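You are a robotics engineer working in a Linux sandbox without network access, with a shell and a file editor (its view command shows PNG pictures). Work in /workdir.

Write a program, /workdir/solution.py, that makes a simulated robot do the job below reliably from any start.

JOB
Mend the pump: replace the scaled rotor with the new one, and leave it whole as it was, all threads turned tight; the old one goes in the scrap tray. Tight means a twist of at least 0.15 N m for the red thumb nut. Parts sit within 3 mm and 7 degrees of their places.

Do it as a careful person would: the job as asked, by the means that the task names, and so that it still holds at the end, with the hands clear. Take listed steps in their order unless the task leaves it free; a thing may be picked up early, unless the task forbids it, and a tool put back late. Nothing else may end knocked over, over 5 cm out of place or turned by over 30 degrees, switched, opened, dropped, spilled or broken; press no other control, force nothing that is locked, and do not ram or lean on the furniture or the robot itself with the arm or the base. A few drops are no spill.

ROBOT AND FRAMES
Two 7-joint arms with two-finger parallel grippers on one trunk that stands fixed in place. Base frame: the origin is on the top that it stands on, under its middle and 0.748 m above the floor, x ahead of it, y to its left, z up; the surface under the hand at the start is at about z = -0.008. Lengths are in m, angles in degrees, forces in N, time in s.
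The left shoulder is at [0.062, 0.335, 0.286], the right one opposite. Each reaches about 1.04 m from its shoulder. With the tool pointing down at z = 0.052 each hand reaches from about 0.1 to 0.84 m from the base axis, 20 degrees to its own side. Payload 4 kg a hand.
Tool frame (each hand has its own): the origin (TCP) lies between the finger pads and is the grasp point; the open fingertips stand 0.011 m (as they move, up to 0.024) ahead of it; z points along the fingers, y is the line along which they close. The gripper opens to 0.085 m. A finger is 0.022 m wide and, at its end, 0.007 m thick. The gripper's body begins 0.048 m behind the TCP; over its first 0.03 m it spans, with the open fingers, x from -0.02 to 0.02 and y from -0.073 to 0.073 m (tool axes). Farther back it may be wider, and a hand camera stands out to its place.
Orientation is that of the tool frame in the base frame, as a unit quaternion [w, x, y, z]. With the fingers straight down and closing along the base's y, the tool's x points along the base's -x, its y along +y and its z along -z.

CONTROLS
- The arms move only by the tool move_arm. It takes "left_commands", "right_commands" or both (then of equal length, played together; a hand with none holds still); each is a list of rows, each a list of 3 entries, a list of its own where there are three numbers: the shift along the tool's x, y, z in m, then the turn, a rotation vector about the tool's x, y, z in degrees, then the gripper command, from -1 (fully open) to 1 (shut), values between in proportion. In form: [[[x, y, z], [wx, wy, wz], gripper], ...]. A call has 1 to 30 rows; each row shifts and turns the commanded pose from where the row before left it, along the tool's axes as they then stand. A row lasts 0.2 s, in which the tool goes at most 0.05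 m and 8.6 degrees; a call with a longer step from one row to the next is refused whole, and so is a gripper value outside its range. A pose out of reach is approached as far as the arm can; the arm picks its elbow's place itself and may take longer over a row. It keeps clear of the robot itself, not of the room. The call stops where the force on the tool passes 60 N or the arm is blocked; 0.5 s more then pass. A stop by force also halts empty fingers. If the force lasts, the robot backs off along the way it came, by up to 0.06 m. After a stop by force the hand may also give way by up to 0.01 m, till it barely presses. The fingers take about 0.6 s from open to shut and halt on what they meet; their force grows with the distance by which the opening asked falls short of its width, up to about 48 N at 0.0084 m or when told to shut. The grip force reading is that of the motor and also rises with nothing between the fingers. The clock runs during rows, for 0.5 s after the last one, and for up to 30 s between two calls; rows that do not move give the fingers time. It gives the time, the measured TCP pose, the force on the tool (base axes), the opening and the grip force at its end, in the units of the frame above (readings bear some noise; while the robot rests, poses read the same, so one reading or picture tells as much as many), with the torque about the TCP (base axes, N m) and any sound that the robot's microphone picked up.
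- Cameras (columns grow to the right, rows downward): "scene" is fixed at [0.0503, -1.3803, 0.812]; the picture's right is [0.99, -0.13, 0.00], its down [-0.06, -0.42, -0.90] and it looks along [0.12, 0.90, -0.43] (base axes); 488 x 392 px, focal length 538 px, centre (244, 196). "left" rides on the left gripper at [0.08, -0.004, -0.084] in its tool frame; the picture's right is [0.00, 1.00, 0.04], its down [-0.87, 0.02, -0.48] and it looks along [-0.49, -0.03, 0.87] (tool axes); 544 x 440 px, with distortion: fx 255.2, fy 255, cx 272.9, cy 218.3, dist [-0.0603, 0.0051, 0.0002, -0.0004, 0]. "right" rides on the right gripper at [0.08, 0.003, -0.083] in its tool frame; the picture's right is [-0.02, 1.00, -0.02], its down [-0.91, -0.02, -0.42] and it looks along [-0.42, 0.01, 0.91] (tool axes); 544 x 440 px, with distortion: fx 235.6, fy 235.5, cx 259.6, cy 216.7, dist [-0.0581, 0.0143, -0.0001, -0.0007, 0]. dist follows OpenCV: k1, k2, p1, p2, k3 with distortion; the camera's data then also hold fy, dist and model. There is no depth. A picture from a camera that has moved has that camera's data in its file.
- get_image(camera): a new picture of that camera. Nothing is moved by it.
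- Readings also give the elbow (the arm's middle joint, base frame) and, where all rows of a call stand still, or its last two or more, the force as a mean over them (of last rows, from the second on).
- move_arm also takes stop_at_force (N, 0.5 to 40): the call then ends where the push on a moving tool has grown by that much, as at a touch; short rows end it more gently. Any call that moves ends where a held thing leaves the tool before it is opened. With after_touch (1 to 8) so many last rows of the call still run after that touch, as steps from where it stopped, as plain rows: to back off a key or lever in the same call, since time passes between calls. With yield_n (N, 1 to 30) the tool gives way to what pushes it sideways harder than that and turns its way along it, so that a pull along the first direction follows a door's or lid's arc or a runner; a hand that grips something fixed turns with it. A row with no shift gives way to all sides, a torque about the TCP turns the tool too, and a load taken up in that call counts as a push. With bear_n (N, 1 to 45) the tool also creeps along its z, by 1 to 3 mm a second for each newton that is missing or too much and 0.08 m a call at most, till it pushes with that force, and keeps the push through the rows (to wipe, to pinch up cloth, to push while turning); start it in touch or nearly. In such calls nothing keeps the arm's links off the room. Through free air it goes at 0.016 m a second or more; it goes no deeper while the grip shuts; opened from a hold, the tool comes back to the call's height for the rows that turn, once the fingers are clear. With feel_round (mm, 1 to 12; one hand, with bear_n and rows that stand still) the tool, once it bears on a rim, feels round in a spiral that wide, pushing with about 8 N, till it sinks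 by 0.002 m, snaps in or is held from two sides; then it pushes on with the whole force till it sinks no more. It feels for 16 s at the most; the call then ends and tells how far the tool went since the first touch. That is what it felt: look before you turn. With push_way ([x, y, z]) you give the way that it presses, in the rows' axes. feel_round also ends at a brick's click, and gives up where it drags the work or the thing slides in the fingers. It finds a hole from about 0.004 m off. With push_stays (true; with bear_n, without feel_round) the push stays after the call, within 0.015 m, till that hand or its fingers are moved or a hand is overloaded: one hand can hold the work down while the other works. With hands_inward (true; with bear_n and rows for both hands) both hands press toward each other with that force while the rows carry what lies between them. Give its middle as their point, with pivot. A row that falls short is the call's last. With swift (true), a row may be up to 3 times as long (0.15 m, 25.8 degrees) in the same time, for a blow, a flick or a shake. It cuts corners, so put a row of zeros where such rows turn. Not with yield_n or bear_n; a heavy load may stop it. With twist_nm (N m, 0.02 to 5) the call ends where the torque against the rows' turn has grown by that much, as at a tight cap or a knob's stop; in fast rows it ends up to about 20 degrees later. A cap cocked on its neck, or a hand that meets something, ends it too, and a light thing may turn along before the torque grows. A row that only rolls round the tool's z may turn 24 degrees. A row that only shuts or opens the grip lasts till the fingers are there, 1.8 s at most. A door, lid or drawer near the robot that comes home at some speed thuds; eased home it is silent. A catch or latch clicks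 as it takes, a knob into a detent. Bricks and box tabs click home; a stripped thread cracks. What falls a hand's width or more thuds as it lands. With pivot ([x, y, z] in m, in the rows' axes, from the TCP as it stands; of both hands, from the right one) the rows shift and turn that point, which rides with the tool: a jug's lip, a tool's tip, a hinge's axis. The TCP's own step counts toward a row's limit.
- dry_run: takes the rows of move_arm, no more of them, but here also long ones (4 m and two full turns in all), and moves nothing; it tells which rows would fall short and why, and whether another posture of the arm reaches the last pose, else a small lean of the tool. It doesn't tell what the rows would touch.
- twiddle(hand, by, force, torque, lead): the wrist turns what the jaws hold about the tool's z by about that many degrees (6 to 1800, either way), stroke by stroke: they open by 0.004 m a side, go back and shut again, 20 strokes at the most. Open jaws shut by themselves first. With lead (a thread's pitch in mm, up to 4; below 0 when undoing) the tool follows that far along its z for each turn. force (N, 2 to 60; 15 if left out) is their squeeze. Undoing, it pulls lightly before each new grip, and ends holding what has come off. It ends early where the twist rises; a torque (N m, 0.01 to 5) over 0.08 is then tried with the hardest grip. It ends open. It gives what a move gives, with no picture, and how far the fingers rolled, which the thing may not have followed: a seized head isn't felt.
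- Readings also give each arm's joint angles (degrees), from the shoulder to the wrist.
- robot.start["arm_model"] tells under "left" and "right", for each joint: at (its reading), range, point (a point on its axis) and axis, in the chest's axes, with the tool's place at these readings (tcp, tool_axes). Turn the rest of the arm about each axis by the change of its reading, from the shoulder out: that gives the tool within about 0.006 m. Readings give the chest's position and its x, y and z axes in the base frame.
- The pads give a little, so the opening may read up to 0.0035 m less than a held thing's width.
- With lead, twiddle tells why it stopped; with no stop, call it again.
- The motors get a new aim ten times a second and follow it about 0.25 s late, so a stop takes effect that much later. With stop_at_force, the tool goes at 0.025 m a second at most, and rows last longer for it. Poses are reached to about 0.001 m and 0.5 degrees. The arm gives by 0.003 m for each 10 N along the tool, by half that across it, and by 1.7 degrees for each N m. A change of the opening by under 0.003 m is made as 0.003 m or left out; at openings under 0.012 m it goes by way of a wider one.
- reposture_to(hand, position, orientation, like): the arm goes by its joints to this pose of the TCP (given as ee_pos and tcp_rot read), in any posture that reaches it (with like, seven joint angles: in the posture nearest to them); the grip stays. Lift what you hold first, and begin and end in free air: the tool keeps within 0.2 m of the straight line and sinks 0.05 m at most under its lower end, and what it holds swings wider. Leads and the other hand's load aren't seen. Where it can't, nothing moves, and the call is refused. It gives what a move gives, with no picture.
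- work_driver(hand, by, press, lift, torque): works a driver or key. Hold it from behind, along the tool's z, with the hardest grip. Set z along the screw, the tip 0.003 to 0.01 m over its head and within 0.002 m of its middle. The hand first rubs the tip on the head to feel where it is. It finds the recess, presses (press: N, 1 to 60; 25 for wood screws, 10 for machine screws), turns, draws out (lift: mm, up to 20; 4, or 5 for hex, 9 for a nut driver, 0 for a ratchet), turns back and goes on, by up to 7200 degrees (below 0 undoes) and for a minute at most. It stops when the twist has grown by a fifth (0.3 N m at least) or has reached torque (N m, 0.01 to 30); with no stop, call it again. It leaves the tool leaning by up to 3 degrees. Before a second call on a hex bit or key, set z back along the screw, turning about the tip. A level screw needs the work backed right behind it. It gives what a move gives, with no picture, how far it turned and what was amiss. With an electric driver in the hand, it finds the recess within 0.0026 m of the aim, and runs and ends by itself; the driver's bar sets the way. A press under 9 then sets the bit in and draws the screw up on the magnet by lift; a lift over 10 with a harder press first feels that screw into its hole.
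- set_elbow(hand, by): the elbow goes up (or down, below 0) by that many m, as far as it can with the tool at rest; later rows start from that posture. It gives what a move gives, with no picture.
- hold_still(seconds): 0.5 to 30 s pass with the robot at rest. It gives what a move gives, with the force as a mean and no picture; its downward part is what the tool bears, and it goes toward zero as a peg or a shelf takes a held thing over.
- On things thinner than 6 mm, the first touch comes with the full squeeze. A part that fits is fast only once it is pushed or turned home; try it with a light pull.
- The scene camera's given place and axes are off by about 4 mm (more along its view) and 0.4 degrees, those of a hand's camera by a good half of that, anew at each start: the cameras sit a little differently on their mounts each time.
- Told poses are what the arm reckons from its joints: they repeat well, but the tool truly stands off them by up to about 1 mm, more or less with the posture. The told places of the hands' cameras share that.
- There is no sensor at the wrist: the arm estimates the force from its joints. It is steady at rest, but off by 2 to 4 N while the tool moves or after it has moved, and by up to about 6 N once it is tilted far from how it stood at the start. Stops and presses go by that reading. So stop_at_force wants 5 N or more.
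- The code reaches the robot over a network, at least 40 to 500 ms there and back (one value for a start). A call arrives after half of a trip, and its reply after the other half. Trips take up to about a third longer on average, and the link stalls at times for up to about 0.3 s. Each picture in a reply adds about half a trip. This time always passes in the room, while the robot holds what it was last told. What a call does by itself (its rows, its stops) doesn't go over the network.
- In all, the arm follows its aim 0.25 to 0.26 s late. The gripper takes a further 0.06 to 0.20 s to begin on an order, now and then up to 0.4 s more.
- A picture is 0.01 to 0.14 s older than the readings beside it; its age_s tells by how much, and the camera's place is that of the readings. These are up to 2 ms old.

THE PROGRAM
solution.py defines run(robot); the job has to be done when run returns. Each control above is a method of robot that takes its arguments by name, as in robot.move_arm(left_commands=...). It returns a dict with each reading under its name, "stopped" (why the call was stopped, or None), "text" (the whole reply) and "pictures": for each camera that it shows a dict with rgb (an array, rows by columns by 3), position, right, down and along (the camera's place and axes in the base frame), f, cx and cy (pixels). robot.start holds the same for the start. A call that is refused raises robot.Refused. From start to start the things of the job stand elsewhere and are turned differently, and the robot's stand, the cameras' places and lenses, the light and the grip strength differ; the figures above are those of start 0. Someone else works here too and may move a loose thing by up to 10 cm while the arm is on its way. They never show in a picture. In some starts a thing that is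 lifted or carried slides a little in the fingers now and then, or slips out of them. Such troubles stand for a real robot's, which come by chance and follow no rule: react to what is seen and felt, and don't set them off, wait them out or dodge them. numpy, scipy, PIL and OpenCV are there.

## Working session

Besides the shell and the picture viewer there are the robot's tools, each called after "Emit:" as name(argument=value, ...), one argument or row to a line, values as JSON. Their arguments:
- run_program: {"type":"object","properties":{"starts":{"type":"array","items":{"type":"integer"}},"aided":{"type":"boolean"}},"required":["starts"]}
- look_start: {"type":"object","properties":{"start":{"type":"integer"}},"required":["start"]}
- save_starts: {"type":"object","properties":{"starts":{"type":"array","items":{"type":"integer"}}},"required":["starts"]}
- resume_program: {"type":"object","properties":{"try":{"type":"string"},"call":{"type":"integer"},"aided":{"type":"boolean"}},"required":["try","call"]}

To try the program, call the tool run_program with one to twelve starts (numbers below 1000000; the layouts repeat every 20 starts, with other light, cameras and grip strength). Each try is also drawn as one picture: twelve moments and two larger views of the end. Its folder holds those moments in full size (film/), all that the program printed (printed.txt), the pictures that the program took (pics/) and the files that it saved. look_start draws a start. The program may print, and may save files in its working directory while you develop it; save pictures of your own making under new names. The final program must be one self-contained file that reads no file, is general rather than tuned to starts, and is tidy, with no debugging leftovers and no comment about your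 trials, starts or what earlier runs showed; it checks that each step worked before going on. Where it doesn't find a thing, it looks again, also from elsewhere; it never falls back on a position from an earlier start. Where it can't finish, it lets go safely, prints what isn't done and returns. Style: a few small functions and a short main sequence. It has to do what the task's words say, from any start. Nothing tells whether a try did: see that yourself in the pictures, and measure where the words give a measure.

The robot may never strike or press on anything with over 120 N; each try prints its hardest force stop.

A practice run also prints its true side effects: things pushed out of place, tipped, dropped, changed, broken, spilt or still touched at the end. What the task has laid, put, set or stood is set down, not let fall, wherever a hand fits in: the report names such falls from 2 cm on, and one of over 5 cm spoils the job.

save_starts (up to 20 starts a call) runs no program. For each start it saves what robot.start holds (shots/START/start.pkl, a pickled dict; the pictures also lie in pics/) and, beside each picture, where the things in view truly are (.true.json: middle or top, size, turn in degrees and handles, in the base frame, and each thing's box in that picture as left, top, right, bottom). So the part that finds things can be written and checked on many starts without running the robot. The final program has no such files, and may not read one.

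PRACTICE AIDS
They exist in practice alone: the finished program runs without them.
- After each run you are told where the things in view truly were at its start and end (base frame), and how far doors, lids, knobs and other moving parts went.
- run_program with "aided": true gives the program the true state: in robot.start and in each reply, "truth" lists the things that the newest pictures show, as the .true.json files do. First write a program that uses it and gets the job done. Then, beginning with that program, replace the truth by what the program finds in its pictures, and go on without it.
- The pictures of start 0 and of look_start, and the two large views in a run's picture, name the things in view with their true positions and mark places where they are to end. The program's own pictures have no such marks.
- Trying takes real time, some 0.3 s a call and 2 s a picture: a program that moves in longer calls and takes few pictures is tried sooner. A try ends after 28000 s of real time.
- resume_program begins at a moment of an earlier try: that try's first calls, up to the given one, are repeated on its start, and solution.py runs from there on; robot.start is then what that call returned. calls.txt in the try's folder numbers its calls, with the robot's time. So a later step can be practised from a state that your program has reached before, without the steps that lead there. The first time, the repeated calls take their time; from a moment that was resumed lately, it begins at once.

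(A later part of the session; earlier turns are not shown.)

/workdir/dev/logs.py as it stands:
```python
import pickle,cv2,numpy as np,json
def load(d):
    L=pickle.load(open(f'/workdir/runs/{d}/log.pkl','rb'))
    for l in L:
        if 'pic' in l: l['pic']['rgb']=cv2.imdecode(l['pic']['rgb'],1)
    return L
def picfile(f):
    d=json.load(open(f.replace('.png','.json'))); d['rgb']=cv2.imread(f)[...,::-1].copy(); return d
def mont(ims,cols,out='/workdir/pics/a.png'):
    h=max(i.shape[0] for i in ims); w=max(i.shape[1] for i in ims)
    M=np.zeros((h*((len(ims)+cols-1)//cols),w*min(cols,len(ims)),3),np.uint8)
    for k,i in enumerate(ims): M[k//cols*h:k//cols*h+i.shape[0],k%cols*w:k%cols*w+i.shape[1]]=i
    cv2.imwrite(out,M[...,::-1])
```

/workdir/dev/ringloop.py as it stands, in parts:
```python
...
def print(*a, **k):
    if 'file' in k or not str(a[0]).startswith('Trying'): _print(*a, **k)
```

View /workdir/pics/last16_100.png

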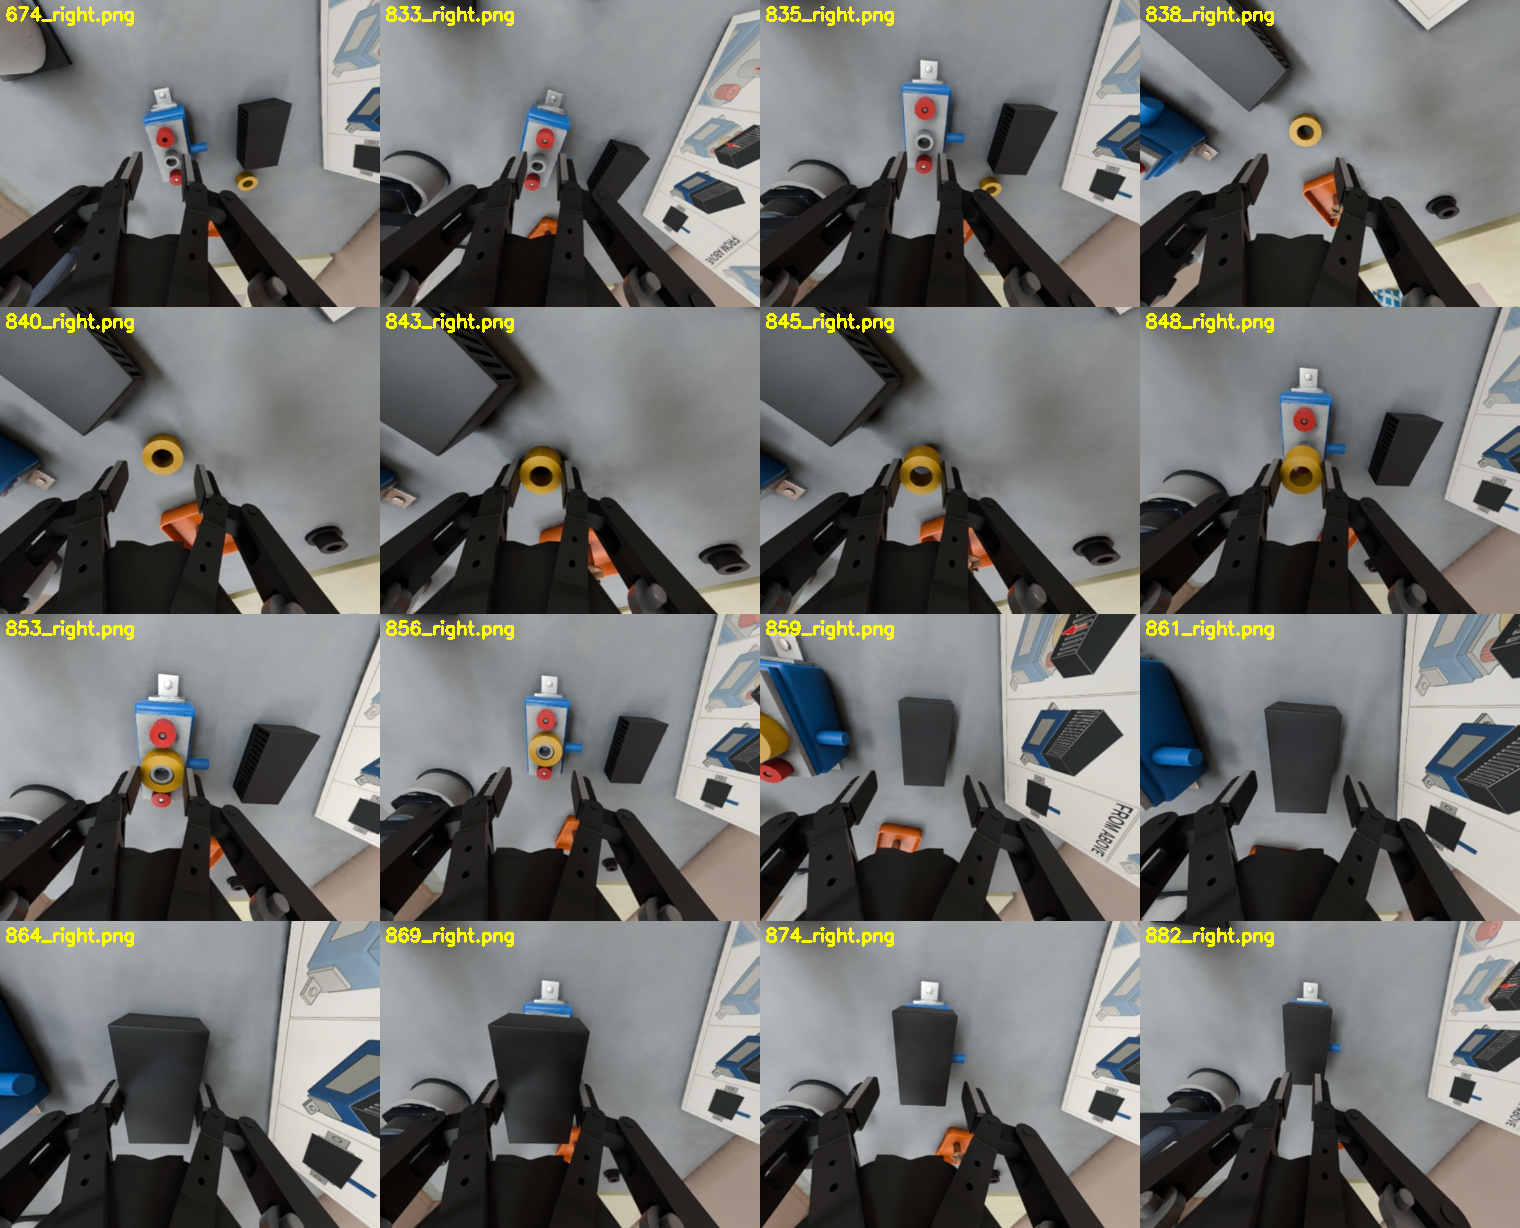

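View /workdir/pics/ends_031.png

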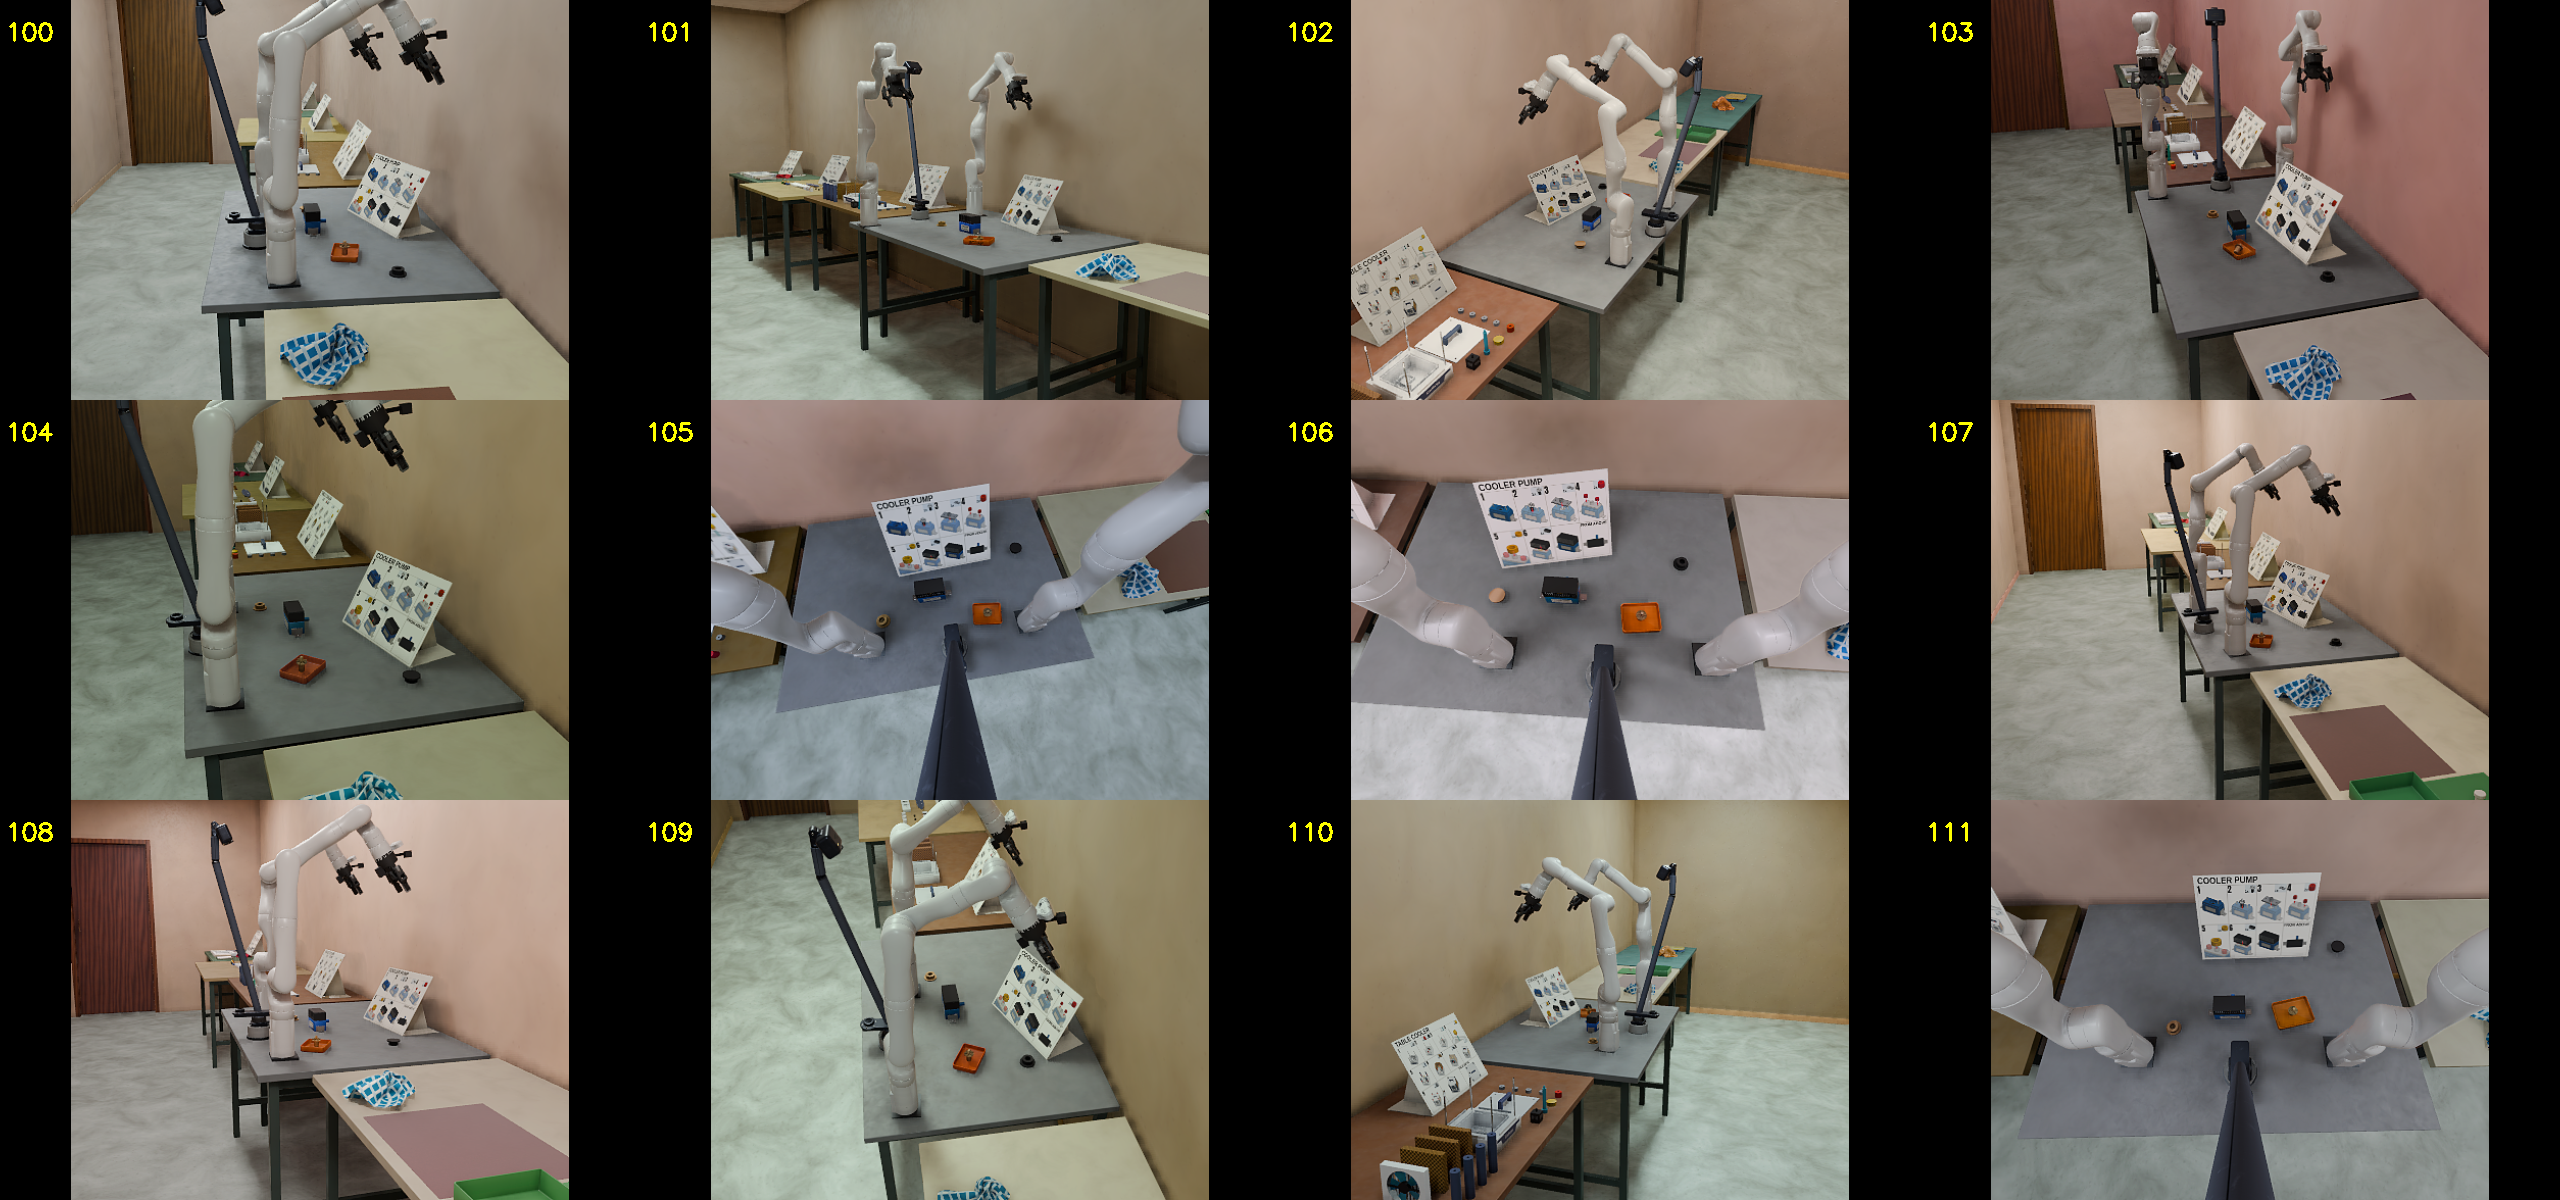

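```bash
cd /workdir && cat > /tmp/m.py <<'E'
import sys,glob,os,cv2,json,numpy as np
sys.path.insert(0,'dev')
from logs import mont
ims=[]
for s in range(100,112):
    fs=sorted(glob.glob(f'runs/031_start{s}/pics/*_right.png'),key=lambda f:int(os.path.basename(f).split('_')[0]))
    for f in fs[::-1]:
        b=cv2.imread(f); d=json.load(open(f.replace('.png','.json')))
        h=cv2.cvtColor(b,cv2.COLOR_BGR2HSV); cx,cy=int(d['cx']),int(d['cy'])
        r=int(d['f']*0.16)
        w=h[max(cy-3*r,0):cy+2*r,cx-r:cx+r]
        red=((w[...,0]<4)|(w[...,0]>172))&(w[...,1]>130)&(w[...,2]>70)
        yel=(w[...,0]>14)&(w[...,0]<32)&(w[...,1]>120)&(w[...,2]>70)
        if red.sum()>200 and yel.sum()>300:
            ys,xs=np.nonzero(yel); y=int(np.median(ys))+max(cy-3*r,0); x=int(np.median(xs))+cx-r
            c=cv2.getRectSubPix(b,(150,170),(x,y-15)); c=cv2.resize(c,None,fx=2.6,fy=2.6,interpolation=cv2.INTER_CUBIC)[...,::-1].copy()
            cv2.putText(c,f'{s} {os.path.basename(f)}',(5,20),0,.6,(255,255,0),2); ims.append(c); break
mont(ims,4,'/workdir/pics/inside_031.png')
E
python /tmp/m.py
```

```text
(no output)
```

View /workdir/pics/inside_031.png

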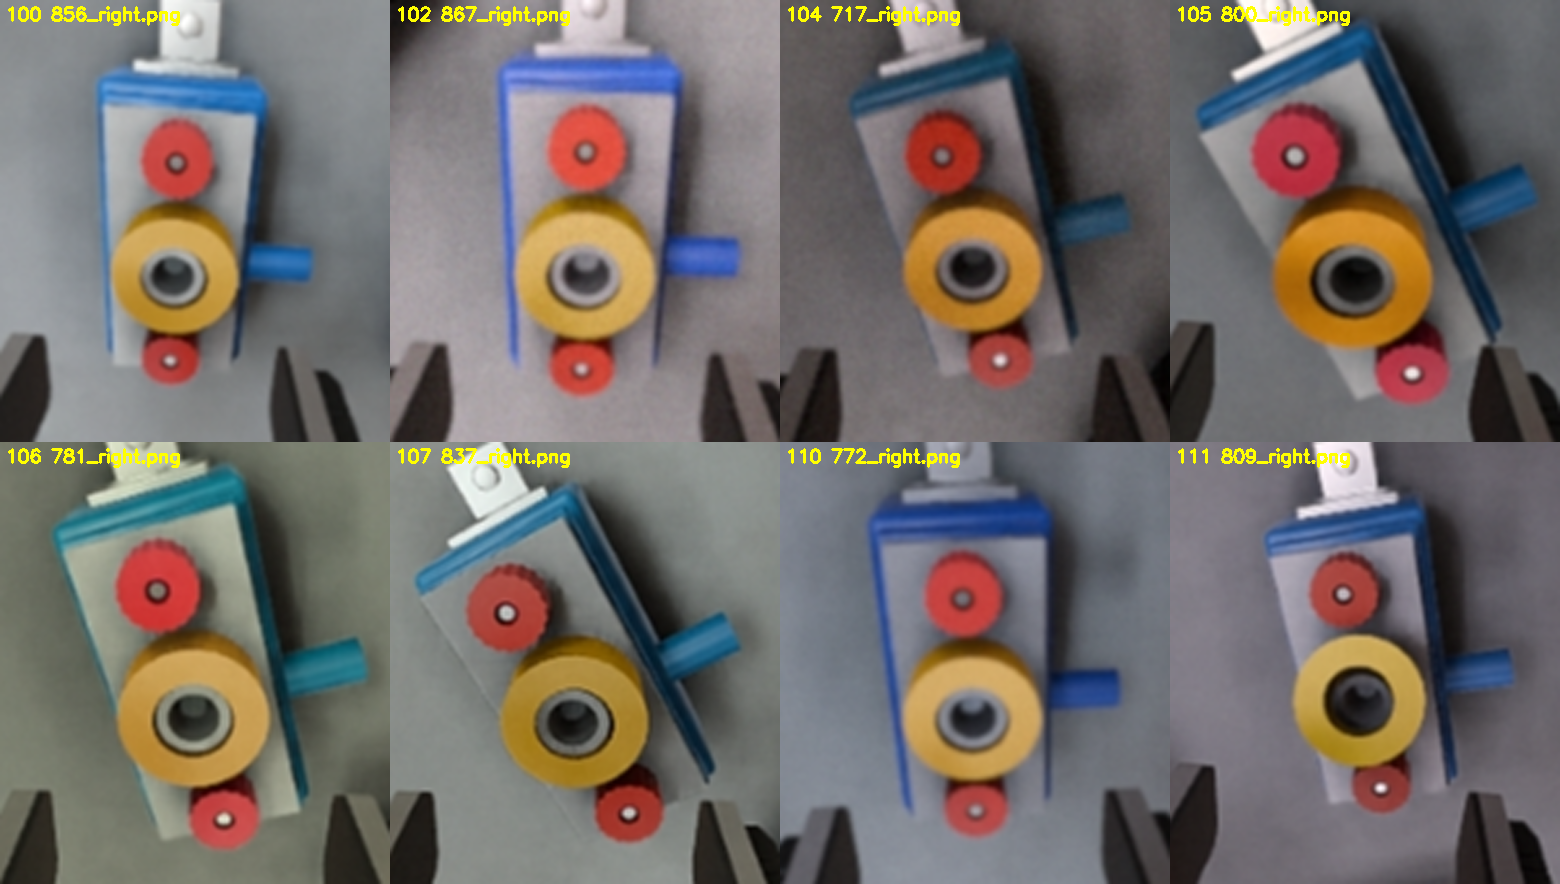

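```bash
cd /workdir && cat > /tmp/m.py <<'E'
import sys,glob,os,cv2,json,numpy as np
sys.path.insert(0,'dev')
from logs import mont
fs=sorted(glob.glob('runs/031_start111/pics/*_right.png'),key=lambda f:int(os.path.basename(f).split('_')[0]))
print([os.path.basename(f)[:-10] for f in fs])
ims=[]
for f in fs[-12:]:
    i=cv2.imread(f)[...,::-1].copy()
    cv2.putText(i,os.path.basename(f),(5,20),0,.6,(255,255,0),2); ims.append(i)
mont(ims,4,'/workdir/pics/last12_111.png')
E
python /tmp/m.py; awk 'NR>=790' runs/031_start111/calls.txt | cut -c1-220; grep -n "ring" solution.py | head -60
```

```text
['000', '006', '010', '013', '016', '018', '021', '023', '026', '028', '031', '036', '038', '042', '048', '054', '058', '061', '064', '067', '072', '075', '079', '082', '085', '088', '221', '227', '230', '232', '235', '361', '366', '369', '371', '374', '380', '385', '388', '390', '392', '395', '401', '406', '410', '412', '415', '421', '426', '429', '431', '433', '436', '441', '447', '450', '452', '455', '460', '465', '469', '471', '474', '478', '483', '633', '636', '638', '641', '645', '650', '784', '786', '789', '791', '794', '797', '801', '806', '809', '812', '814', '817', '822', '829', '838']
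63:def bearing(vectors):
69:    return bearing(poses[..., :3, 1] * np.sign(poses[..., 2, 2:3] + 0.2)) - 90
278:RING = Part("filter ring", [disc(43, 0, 18.5), disc(23.3, 0, 18.5, hole=True)], YELLOW, ROUND,
526:        """Whether the views show a rotor stand at the place, which is much like the ring, better than a rival."""
688:        return bearing(places - self.shoulder)
883:        """The least awkward way to bring the part to one of the targets: (grasp, width, target), or None."""
1016:        """Brings the open fingers round the part, watching on the way that it stays where it was."""
1169:    def bring(self, part, planning, entry=0.0):
1188:            self.bring(part, planning)
1199:            self.bring(part, planning, part.entry)
1278:    strainer, ring, *nuts, cover, old, new, tray = things
1279:    return [*((f"{part.name} off", fitter.set_aside, part) for part in (strainer, ring, *nuts, cover)),
1284:            ("filter ring on", fitter.put_on, ring, cover),
```

View /workdir/pics/last12_111.png

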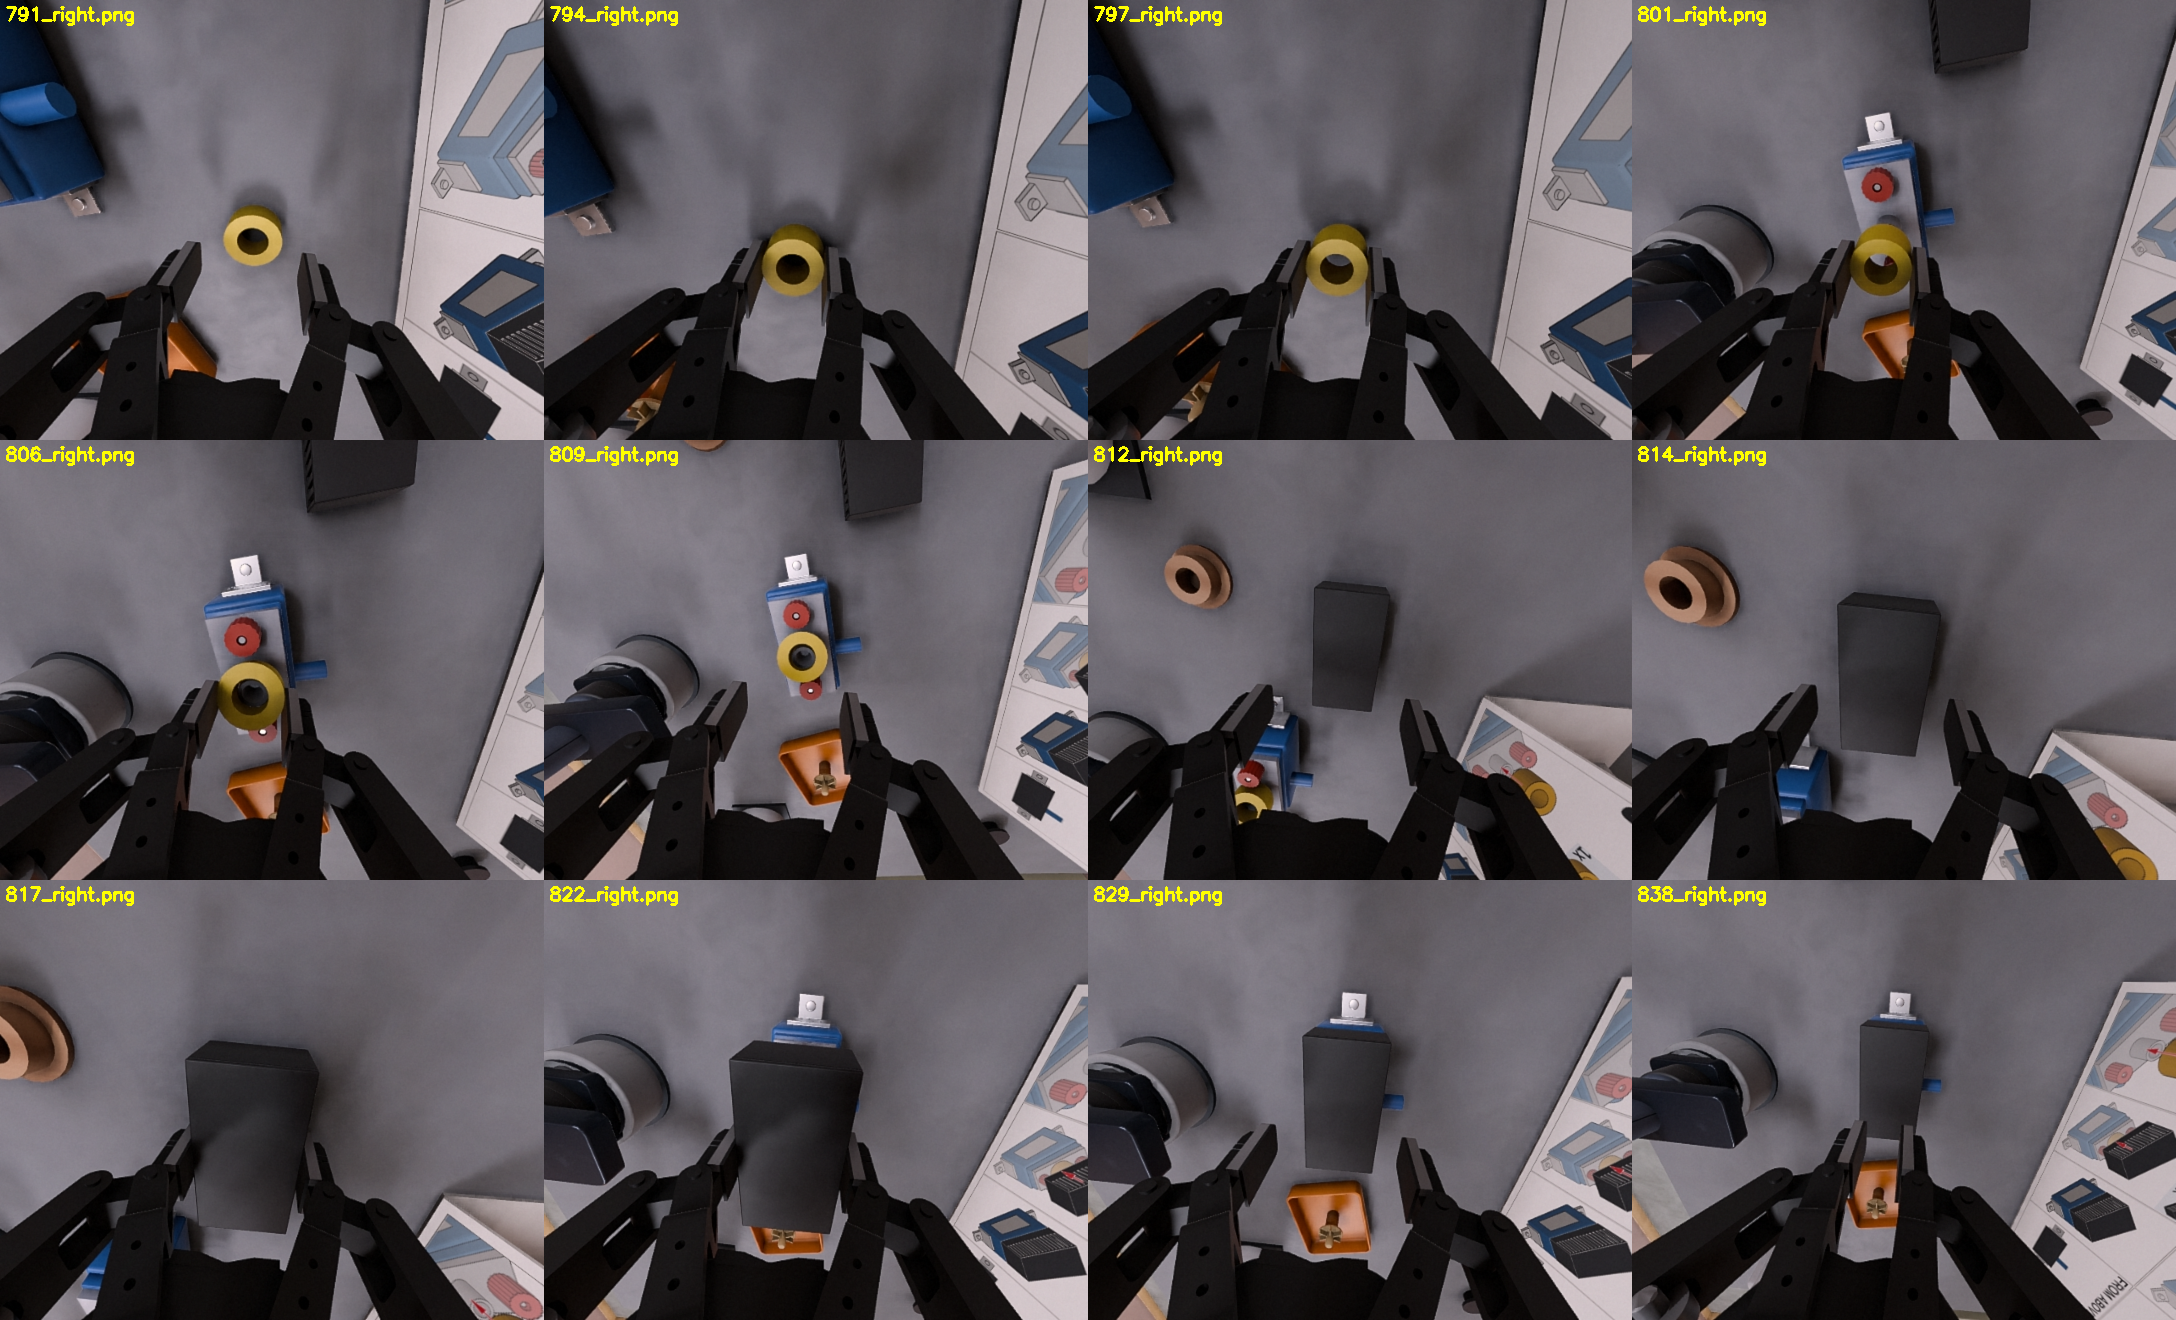

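```bash
cd /workdir && sed -n 225,300p solution.py && sed -n 1165,1290p solution.py && tail -5 runs/031_start111/calls.txt | cut -c1-200; wc -l runs/031_start111/calls.txt
```

```text
        return [frame()] + [self.resting(*turn) for turn in self.upsets]

    @property
    def perches(self):
        """Rough poses in which it can lie on top of something or lean against it."""
        return ([raised(rest, level) for rest, level in product(self.rests, (0.012, 0.036, 0.06, 0.084))]
                + [self.resting(*turn) for turn in ((25, 0), (50, 0), (0, 35))])

    @property
    def upset(self):
        """The number of the rest that it is in: 0 if it stands."""
        ups = (self.pose @ self.spins)[:, 2, :3]
        return int(np.argmax([(ups @ rest[2, :3]).max() for rest in self.rests]))

    @property
    def top_grasp(self):
        return grasp(self.hold, self.width, 0)

    @property
    def grasps(self):
        """All ways to take it. The first ones lead on from each of its rests in turn."""
        block, length = max(self.shape, key=lambda prism: prism.corner), 2 * self.centre[2]
        waist = max(block.top - 0.004, 0.015), max(self.width, 2 * block.corner)
        shank = 0.4 * self.shape[0].top, 2 * self.shape[0].corner
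        grasps = [self.top_grasp]
        if not block.corner:    # a box is tumbled by its edges
            for roll, (height, width) in zip((0, -90, 180, 90), [(length, self.width), (self.width, length)] * 2):
                end = frame((-block.core[0], 0, length / 2), roll=roll)
                grasps.append(grasp(height / 2, width, 0.018, -45, axes=end))
        elif self.upsets:       # a round thing is taken aslant, across, or end to end
            grasps += [grasp(*waist, 0.004, lean) for lean in (-55, -45, -65)]
            grasps += [grasp(*at, 0.005, *turn) for at, *turn in product((waist, shank), (-75, -90, -105), (0, 180))]
            grasps += [grasp(length / 2, length, 0.005, -90, roll) for roll in (-90, 90)]
        else:                   # a plate is taken by its round boss, from any side
            grasps += [grasp(self.hold, self.width, 0, roll=roll) for roll in (45, 90, 135)]
        return grasps + [grasp(*waist, 0.007, lean) for lean in (-35, -25, -15, 15, 25)]


BLACK = (-180, 0, 0), (180, 0.42, 0.85)
GREY = (-180, 0, 0.45), (180, 0.25, 1.7)
PALE = (-180, 0, 0.6), (180, 0.24, 9)
RED = (-18, 0.22, 0.12), (25, 1, 9)
ORANGE = (4, 0.3, 0.4), (38, 1, 9)
YELLOW = (26, 0.25, 0.25), (62, 1, 9)
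BROWN = (16, 0.22, 0.1), (52, 1, 9)
ROUND = 15

IMPELLER = [disc(36, 32, 32), disc(10.5, 31, 52.3), *(Prism(35, 0, 41, 41, yaw=yaw) for yaw in (0, 60, 120))]
COVER_SHAPE = [Prism(102.6, 49, 0, 5.8), disc(21.5, 5.8, 22.5), disc(15, 0, 22.5, hole=True),
               disc(8, 0, 5.8, x=38, hole=True), disc(8, 0, 5.8, x=-38, hole=True)]
STRAINER = Part("strainer", [Prism(114.4, 59.2, 0, 41)], BLACK, 180,
                width=0.0595, hold=0.018, entry=0.035, seat=frame((0, 0, 0.051)),
                upsets=((90, 0), (0, 90), (0, 180)))
RING = Part("filter ring", [disc(43, 0, 18.5), disc(23.3, 0, 18.5, hole=True)], YELLOW, ROUND,
            width=0.043, hold=0.006, entry=0.017, seat=frame((0, 0, 0.0655)),
            upsets=((90, 0),), soft=True)
NUTS = [Part("thumb nut", [disc(22.2, 1.5, 14.8), disc(6.7, 0, 14.8, hole=True)], RED, ROUND,
             width=0.0222, hold=0.003, entry=0.014, seat=frame((x, 0, 0.0652)),
             upsets=((90, 0),), thread=0.007, least=0.32) for x in (0.038, -0.038)]
COVER = Part("cover", COVER_SHAPE, PALE, 180,
             width=0.0217, hold=0.009, entry=0.02, seat=frame((0, 0, 0.059)))
OLD_ROTOR = Part("scaled rotor", [disc(19.7, 0.5, 30), *IMPELLER], BROWN, 60,
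                 width=0.0113, hold=0.0435, entry=0.042, seat=frame((0, 0, 0.0175)),
                 upsets=((75, 0),), least=0.18)
NEW_ROTOR = replace(OLD_ROTOR, name="new rotor", shape=[disc(17.5, 0.5, 30), *IMPELLER], colour=PALE)
TRAY = Part("scrap tray", [Prism(125, 97, 24, 24, 10)], ORANGE, 180, least=0.35)
BODY = Part("pump body", [Prism(110, 60, 0, 59), Prism(160, 22, 0, 8), Prism(12, 116, 20, 40),
                          disc(8, 59, 79, x=38), disc(8, 59, 79, x=-38)], BLACK, 180, seat=frame())
STAND = Part("rotor stand", [disc(57, 0, 5.2), disc(41, 5.2, 21.2), disc(22, 0, 21.2, hole=True)], BROWN, ROUND,
             seat=frame(), least=0.5)
TRAY_FLOOR = 0.004
THREAD_PITCH = 0.00125


# ---------------------------------------------------------------- seeing

            self.carry(part, self.planner.plan_aside(part))
            if not part.upset:
                return

    def bring(self, part, planning, entry=0.0):
        """Carries the part as planned, by way of better places while no single grip will do."""
        for _ in range(3):
            if (plan := planning()) is not None:
                break
            self.set_aside(part)
        self.carry(part, plan, entry)

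    def scrap(self, part, tray):
        def planning():
            spots = np.array([tray.pose @ frame((0, 0, TRAY_FLOOR), yaw) for yaw in range(0, 360, 15)])
            return self.planner.plan(part, spots @ part.rests[part.upset])

        def scrapped():
            self.find(tray)
            middle = carried(inv(tray.pose) @ part.pose, outline(part.shape)).mean(0)
            return (np.abs(middle[:2]) < tray.shape[0].core).all()

        if not scrapped():
            self.bring(part, planning)
            if not scrapped():
                raise Trouble(f"the {part.name} is not in the {tray.name}")

    def put_in(self, part):
        def planning():
            seats = raised(part.seat, part.thread) @ part.spins
            turned = 1 - np.eye(len(seats))
            return None if tilt(part.pose) > 0.5 else self.planner.plan(part, seats, 20 * turned, from_above=True)

        if not part.seated:
            self.bring(part, planning, part.entry)
        if not part.seated:
            raise Trouble(f"the {part.name} is not in its seat")

    def put_on(self, part, base):
        """Puts a part on the middle of another one, which has some play in its own seat."""
        if not part.seated:
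            self.travel(raised(part.seat @ part.top_grasp[0], 0.045))
            if not self.sees(base, self.hand.look()):
                raise Trouble(f"the {base.name} is not in its seat")
            part.seat[:2, 3] = base.pose[:2, 3]
        self.put_in(part)

    def screw_on(self, nut):
        self.put_in(nut)
        self.hand.opening = nut.width + 0.012
        self.travel(frame(nut.pose[:3, 3], heading(nut.seat)) @ nut.top_grasp[0])
        twist = screw_tight(self.hand, nut)
        self.hand.go(raised(self.hand.pose, 0.05), pace=0.015)
        nut.pose = nut.seat
        if not self.sees(nut, self.hand.look()) or distance(nut.pose, nut.seat) > 0.003:
            raise Trouble("a thumb nut is not down on the cover")
        print(f"Thumb nut tight at {twist:.2f} N m.")

    def feel_top(self, part):
        """Sets the fingertips on the middle of the part. Tells whether they found a top there."""
        pose, self.hand.opening = grasp(part.shape[0].top, 0.02, 0)
        touch = min(part.pose @ part.spins @ pose, key=lambda tool: abs(self.hand.twist(tool)))
        self.travel(raised(touch, 0.025))
        return self.hand.lower(raised(touch, -0.012))

    def snap_on(self, part):
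        """Puts the part on, open side down, and presses on its top, harder and harder, until it snaps home."""
        hand = self.hand
        if part.strayed and not part.seated:
            if tilt(part.pose) > 0.5:
                self.set_aside(part)
            if not self.feel_top(part):
                part.pose = part.pose @ frame(2 * part.centre, roll=180)
        self.put_in(part)
        home = part.seat @ grasp(part.shape[0].top, 0.02, 0)[0]
        if not self.feel_top(part):
            raise Trouble(f"the {part.name} was not felt on the pump")
        for _ in range(16):
            if "snap" in hand.text or hand.push > 50:
                break
            hand.play([frame((0, 0, 0.003)), frame(), frame()])
        snapped = "snap" in hand.text or hand.pose[2, 3] < home[2, 3]
        part.pose = raised(part.seat, 0 if snapped else (hand.pose - home)[2, 3])
        hand.go(raised(hand.pose, 0.08), pace=0.015)
        if not (snapped and self.sees(part, hand.look())):
            raise Trouble(f"the {part.name} did not snap on")


# ---------------------------------------------------------------- the job

def survey(hand, other):
    """Finds the pump, the new rotor and the tray. Gives a fitter who knows them, and the things themselves."""
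    pump, size, views = find_pump(hand)
    body, *fitted, new = (part.sized(pump, size) for part in (BODY, STRAINER, RING, *NUTS, COVER, OLD_ROTOR, NEW_ROTOR))
    for part in body, *fitted:
        part.pose = part.seat.copy()
    tray = replace(TRAY)
    table = Table(pump[2, 3], [*hand.posts, hand.shoulder[:2]], [body, *fitted, new, tray], STAND.sized(pump, size))
    for view in views:
        table.add(view)
    fitter = Fitter(Planner(hand, hand, table, pump), Fitter(Planner(other, hand, table, pump)))
    for part in tray, new:
        score, part.pose = next(iter(locate(part, views, table.open_cells(MIDDLE, 0.5, 0.003), [frame()])), (0, pump))
        part.lost = score < part.least
    if tray.lost:
        fitter.find(tray)
    if new.lost:
        fitter.persist(fitter.find, new)
    return fitter, [*fitted, new, tray]


def steps(fitter, things):
    """The steps of the job in their order: what each achieves, its method and the things it works on."""
    strainer, ring, *nuts, cover, old, new, tray = things
    return [*((f"{part.name} off", fitter.set_aside, part) for part in (strainer, ring, *nuts, cover)),
            ("scaled rotor into the scrap tray", fitter.scrap, old, tray),
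            ("new rotor into the pump", fitter.put_in, new),
            ("cover on", fitter.put_in, cover),
            *(("thumb nut on and tight", fitter.screw_on, nut) for nut in nuts[::-1]),
            ("filter ring on", fitter.put_on, ring, cover),
            ("strainer on", fitter.snap_on, strainer)]


def run(robot):
    hand, other = Hand(robot, "right"), Hand(robot, "left")
    fitter, to_do = None, [("the whole repair",)]
778 1331.0 s move_arm
779 1331.2 s get_image
780 1332.7 s move_arm
781 1334.8 s move_arm
782 1339.1 s move_arm
782 runs/031_start111/calls.txt
```

```bash
cd /workdir && cat > /tmp/m.py <<'E'
import sys,glob,os,cv2,json,numpy as np
sys.path.insert(0,'dev')
from logs import mont
ims=[]
for n in ['048','054','058','061','064','067','806','809']:
    f=f'runs/031_start111/pics/{n}_right.png'
    i=cv2.imread(f)[100:330,150:370,::-1].copy(); i=cv2.resize(i,None,fx=1.6,fy=1.6,interpolation=cv2.INTER_CUBIC)
    d=json.load(open(f.replace('.png','.json'))); print(n,np.round(d['position'],4),np.round(d['along'],3))
    cv2.putText(i,n,(5,20),0,.6,(255,255,0),2); ims.append(i)
mont(ims,4,'/workdir/pics/ring_111.png')
E
python /tmp/m.py
```

```text
048 [0.2828 0.2628 0.1322] [ 0.007 -0.438 -0.899]
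054 [0.2829 0.2614 0.1643] [ 0.006 -0.439 -0.898]
058 [0.2077 0.1113 0.2394] [ 0.006 -0.439 -0.898]
061 [0.2076 0.1125 0.1937] [ 0.006 -0.439 -0.898]
064 [0.2074 0.1123 0.1652] [ 0.011 -0.446 -0.895]
067 [0.2078 0.112  0.1805] [ 0.011 -0.446 -0.895]
806 [0.2268 0.1097 0.1806] [-0.105 -0.428 -0.898]
809 [0.2259 0.1097 0.2306] [-0.105 -0.428 -0.898]
```

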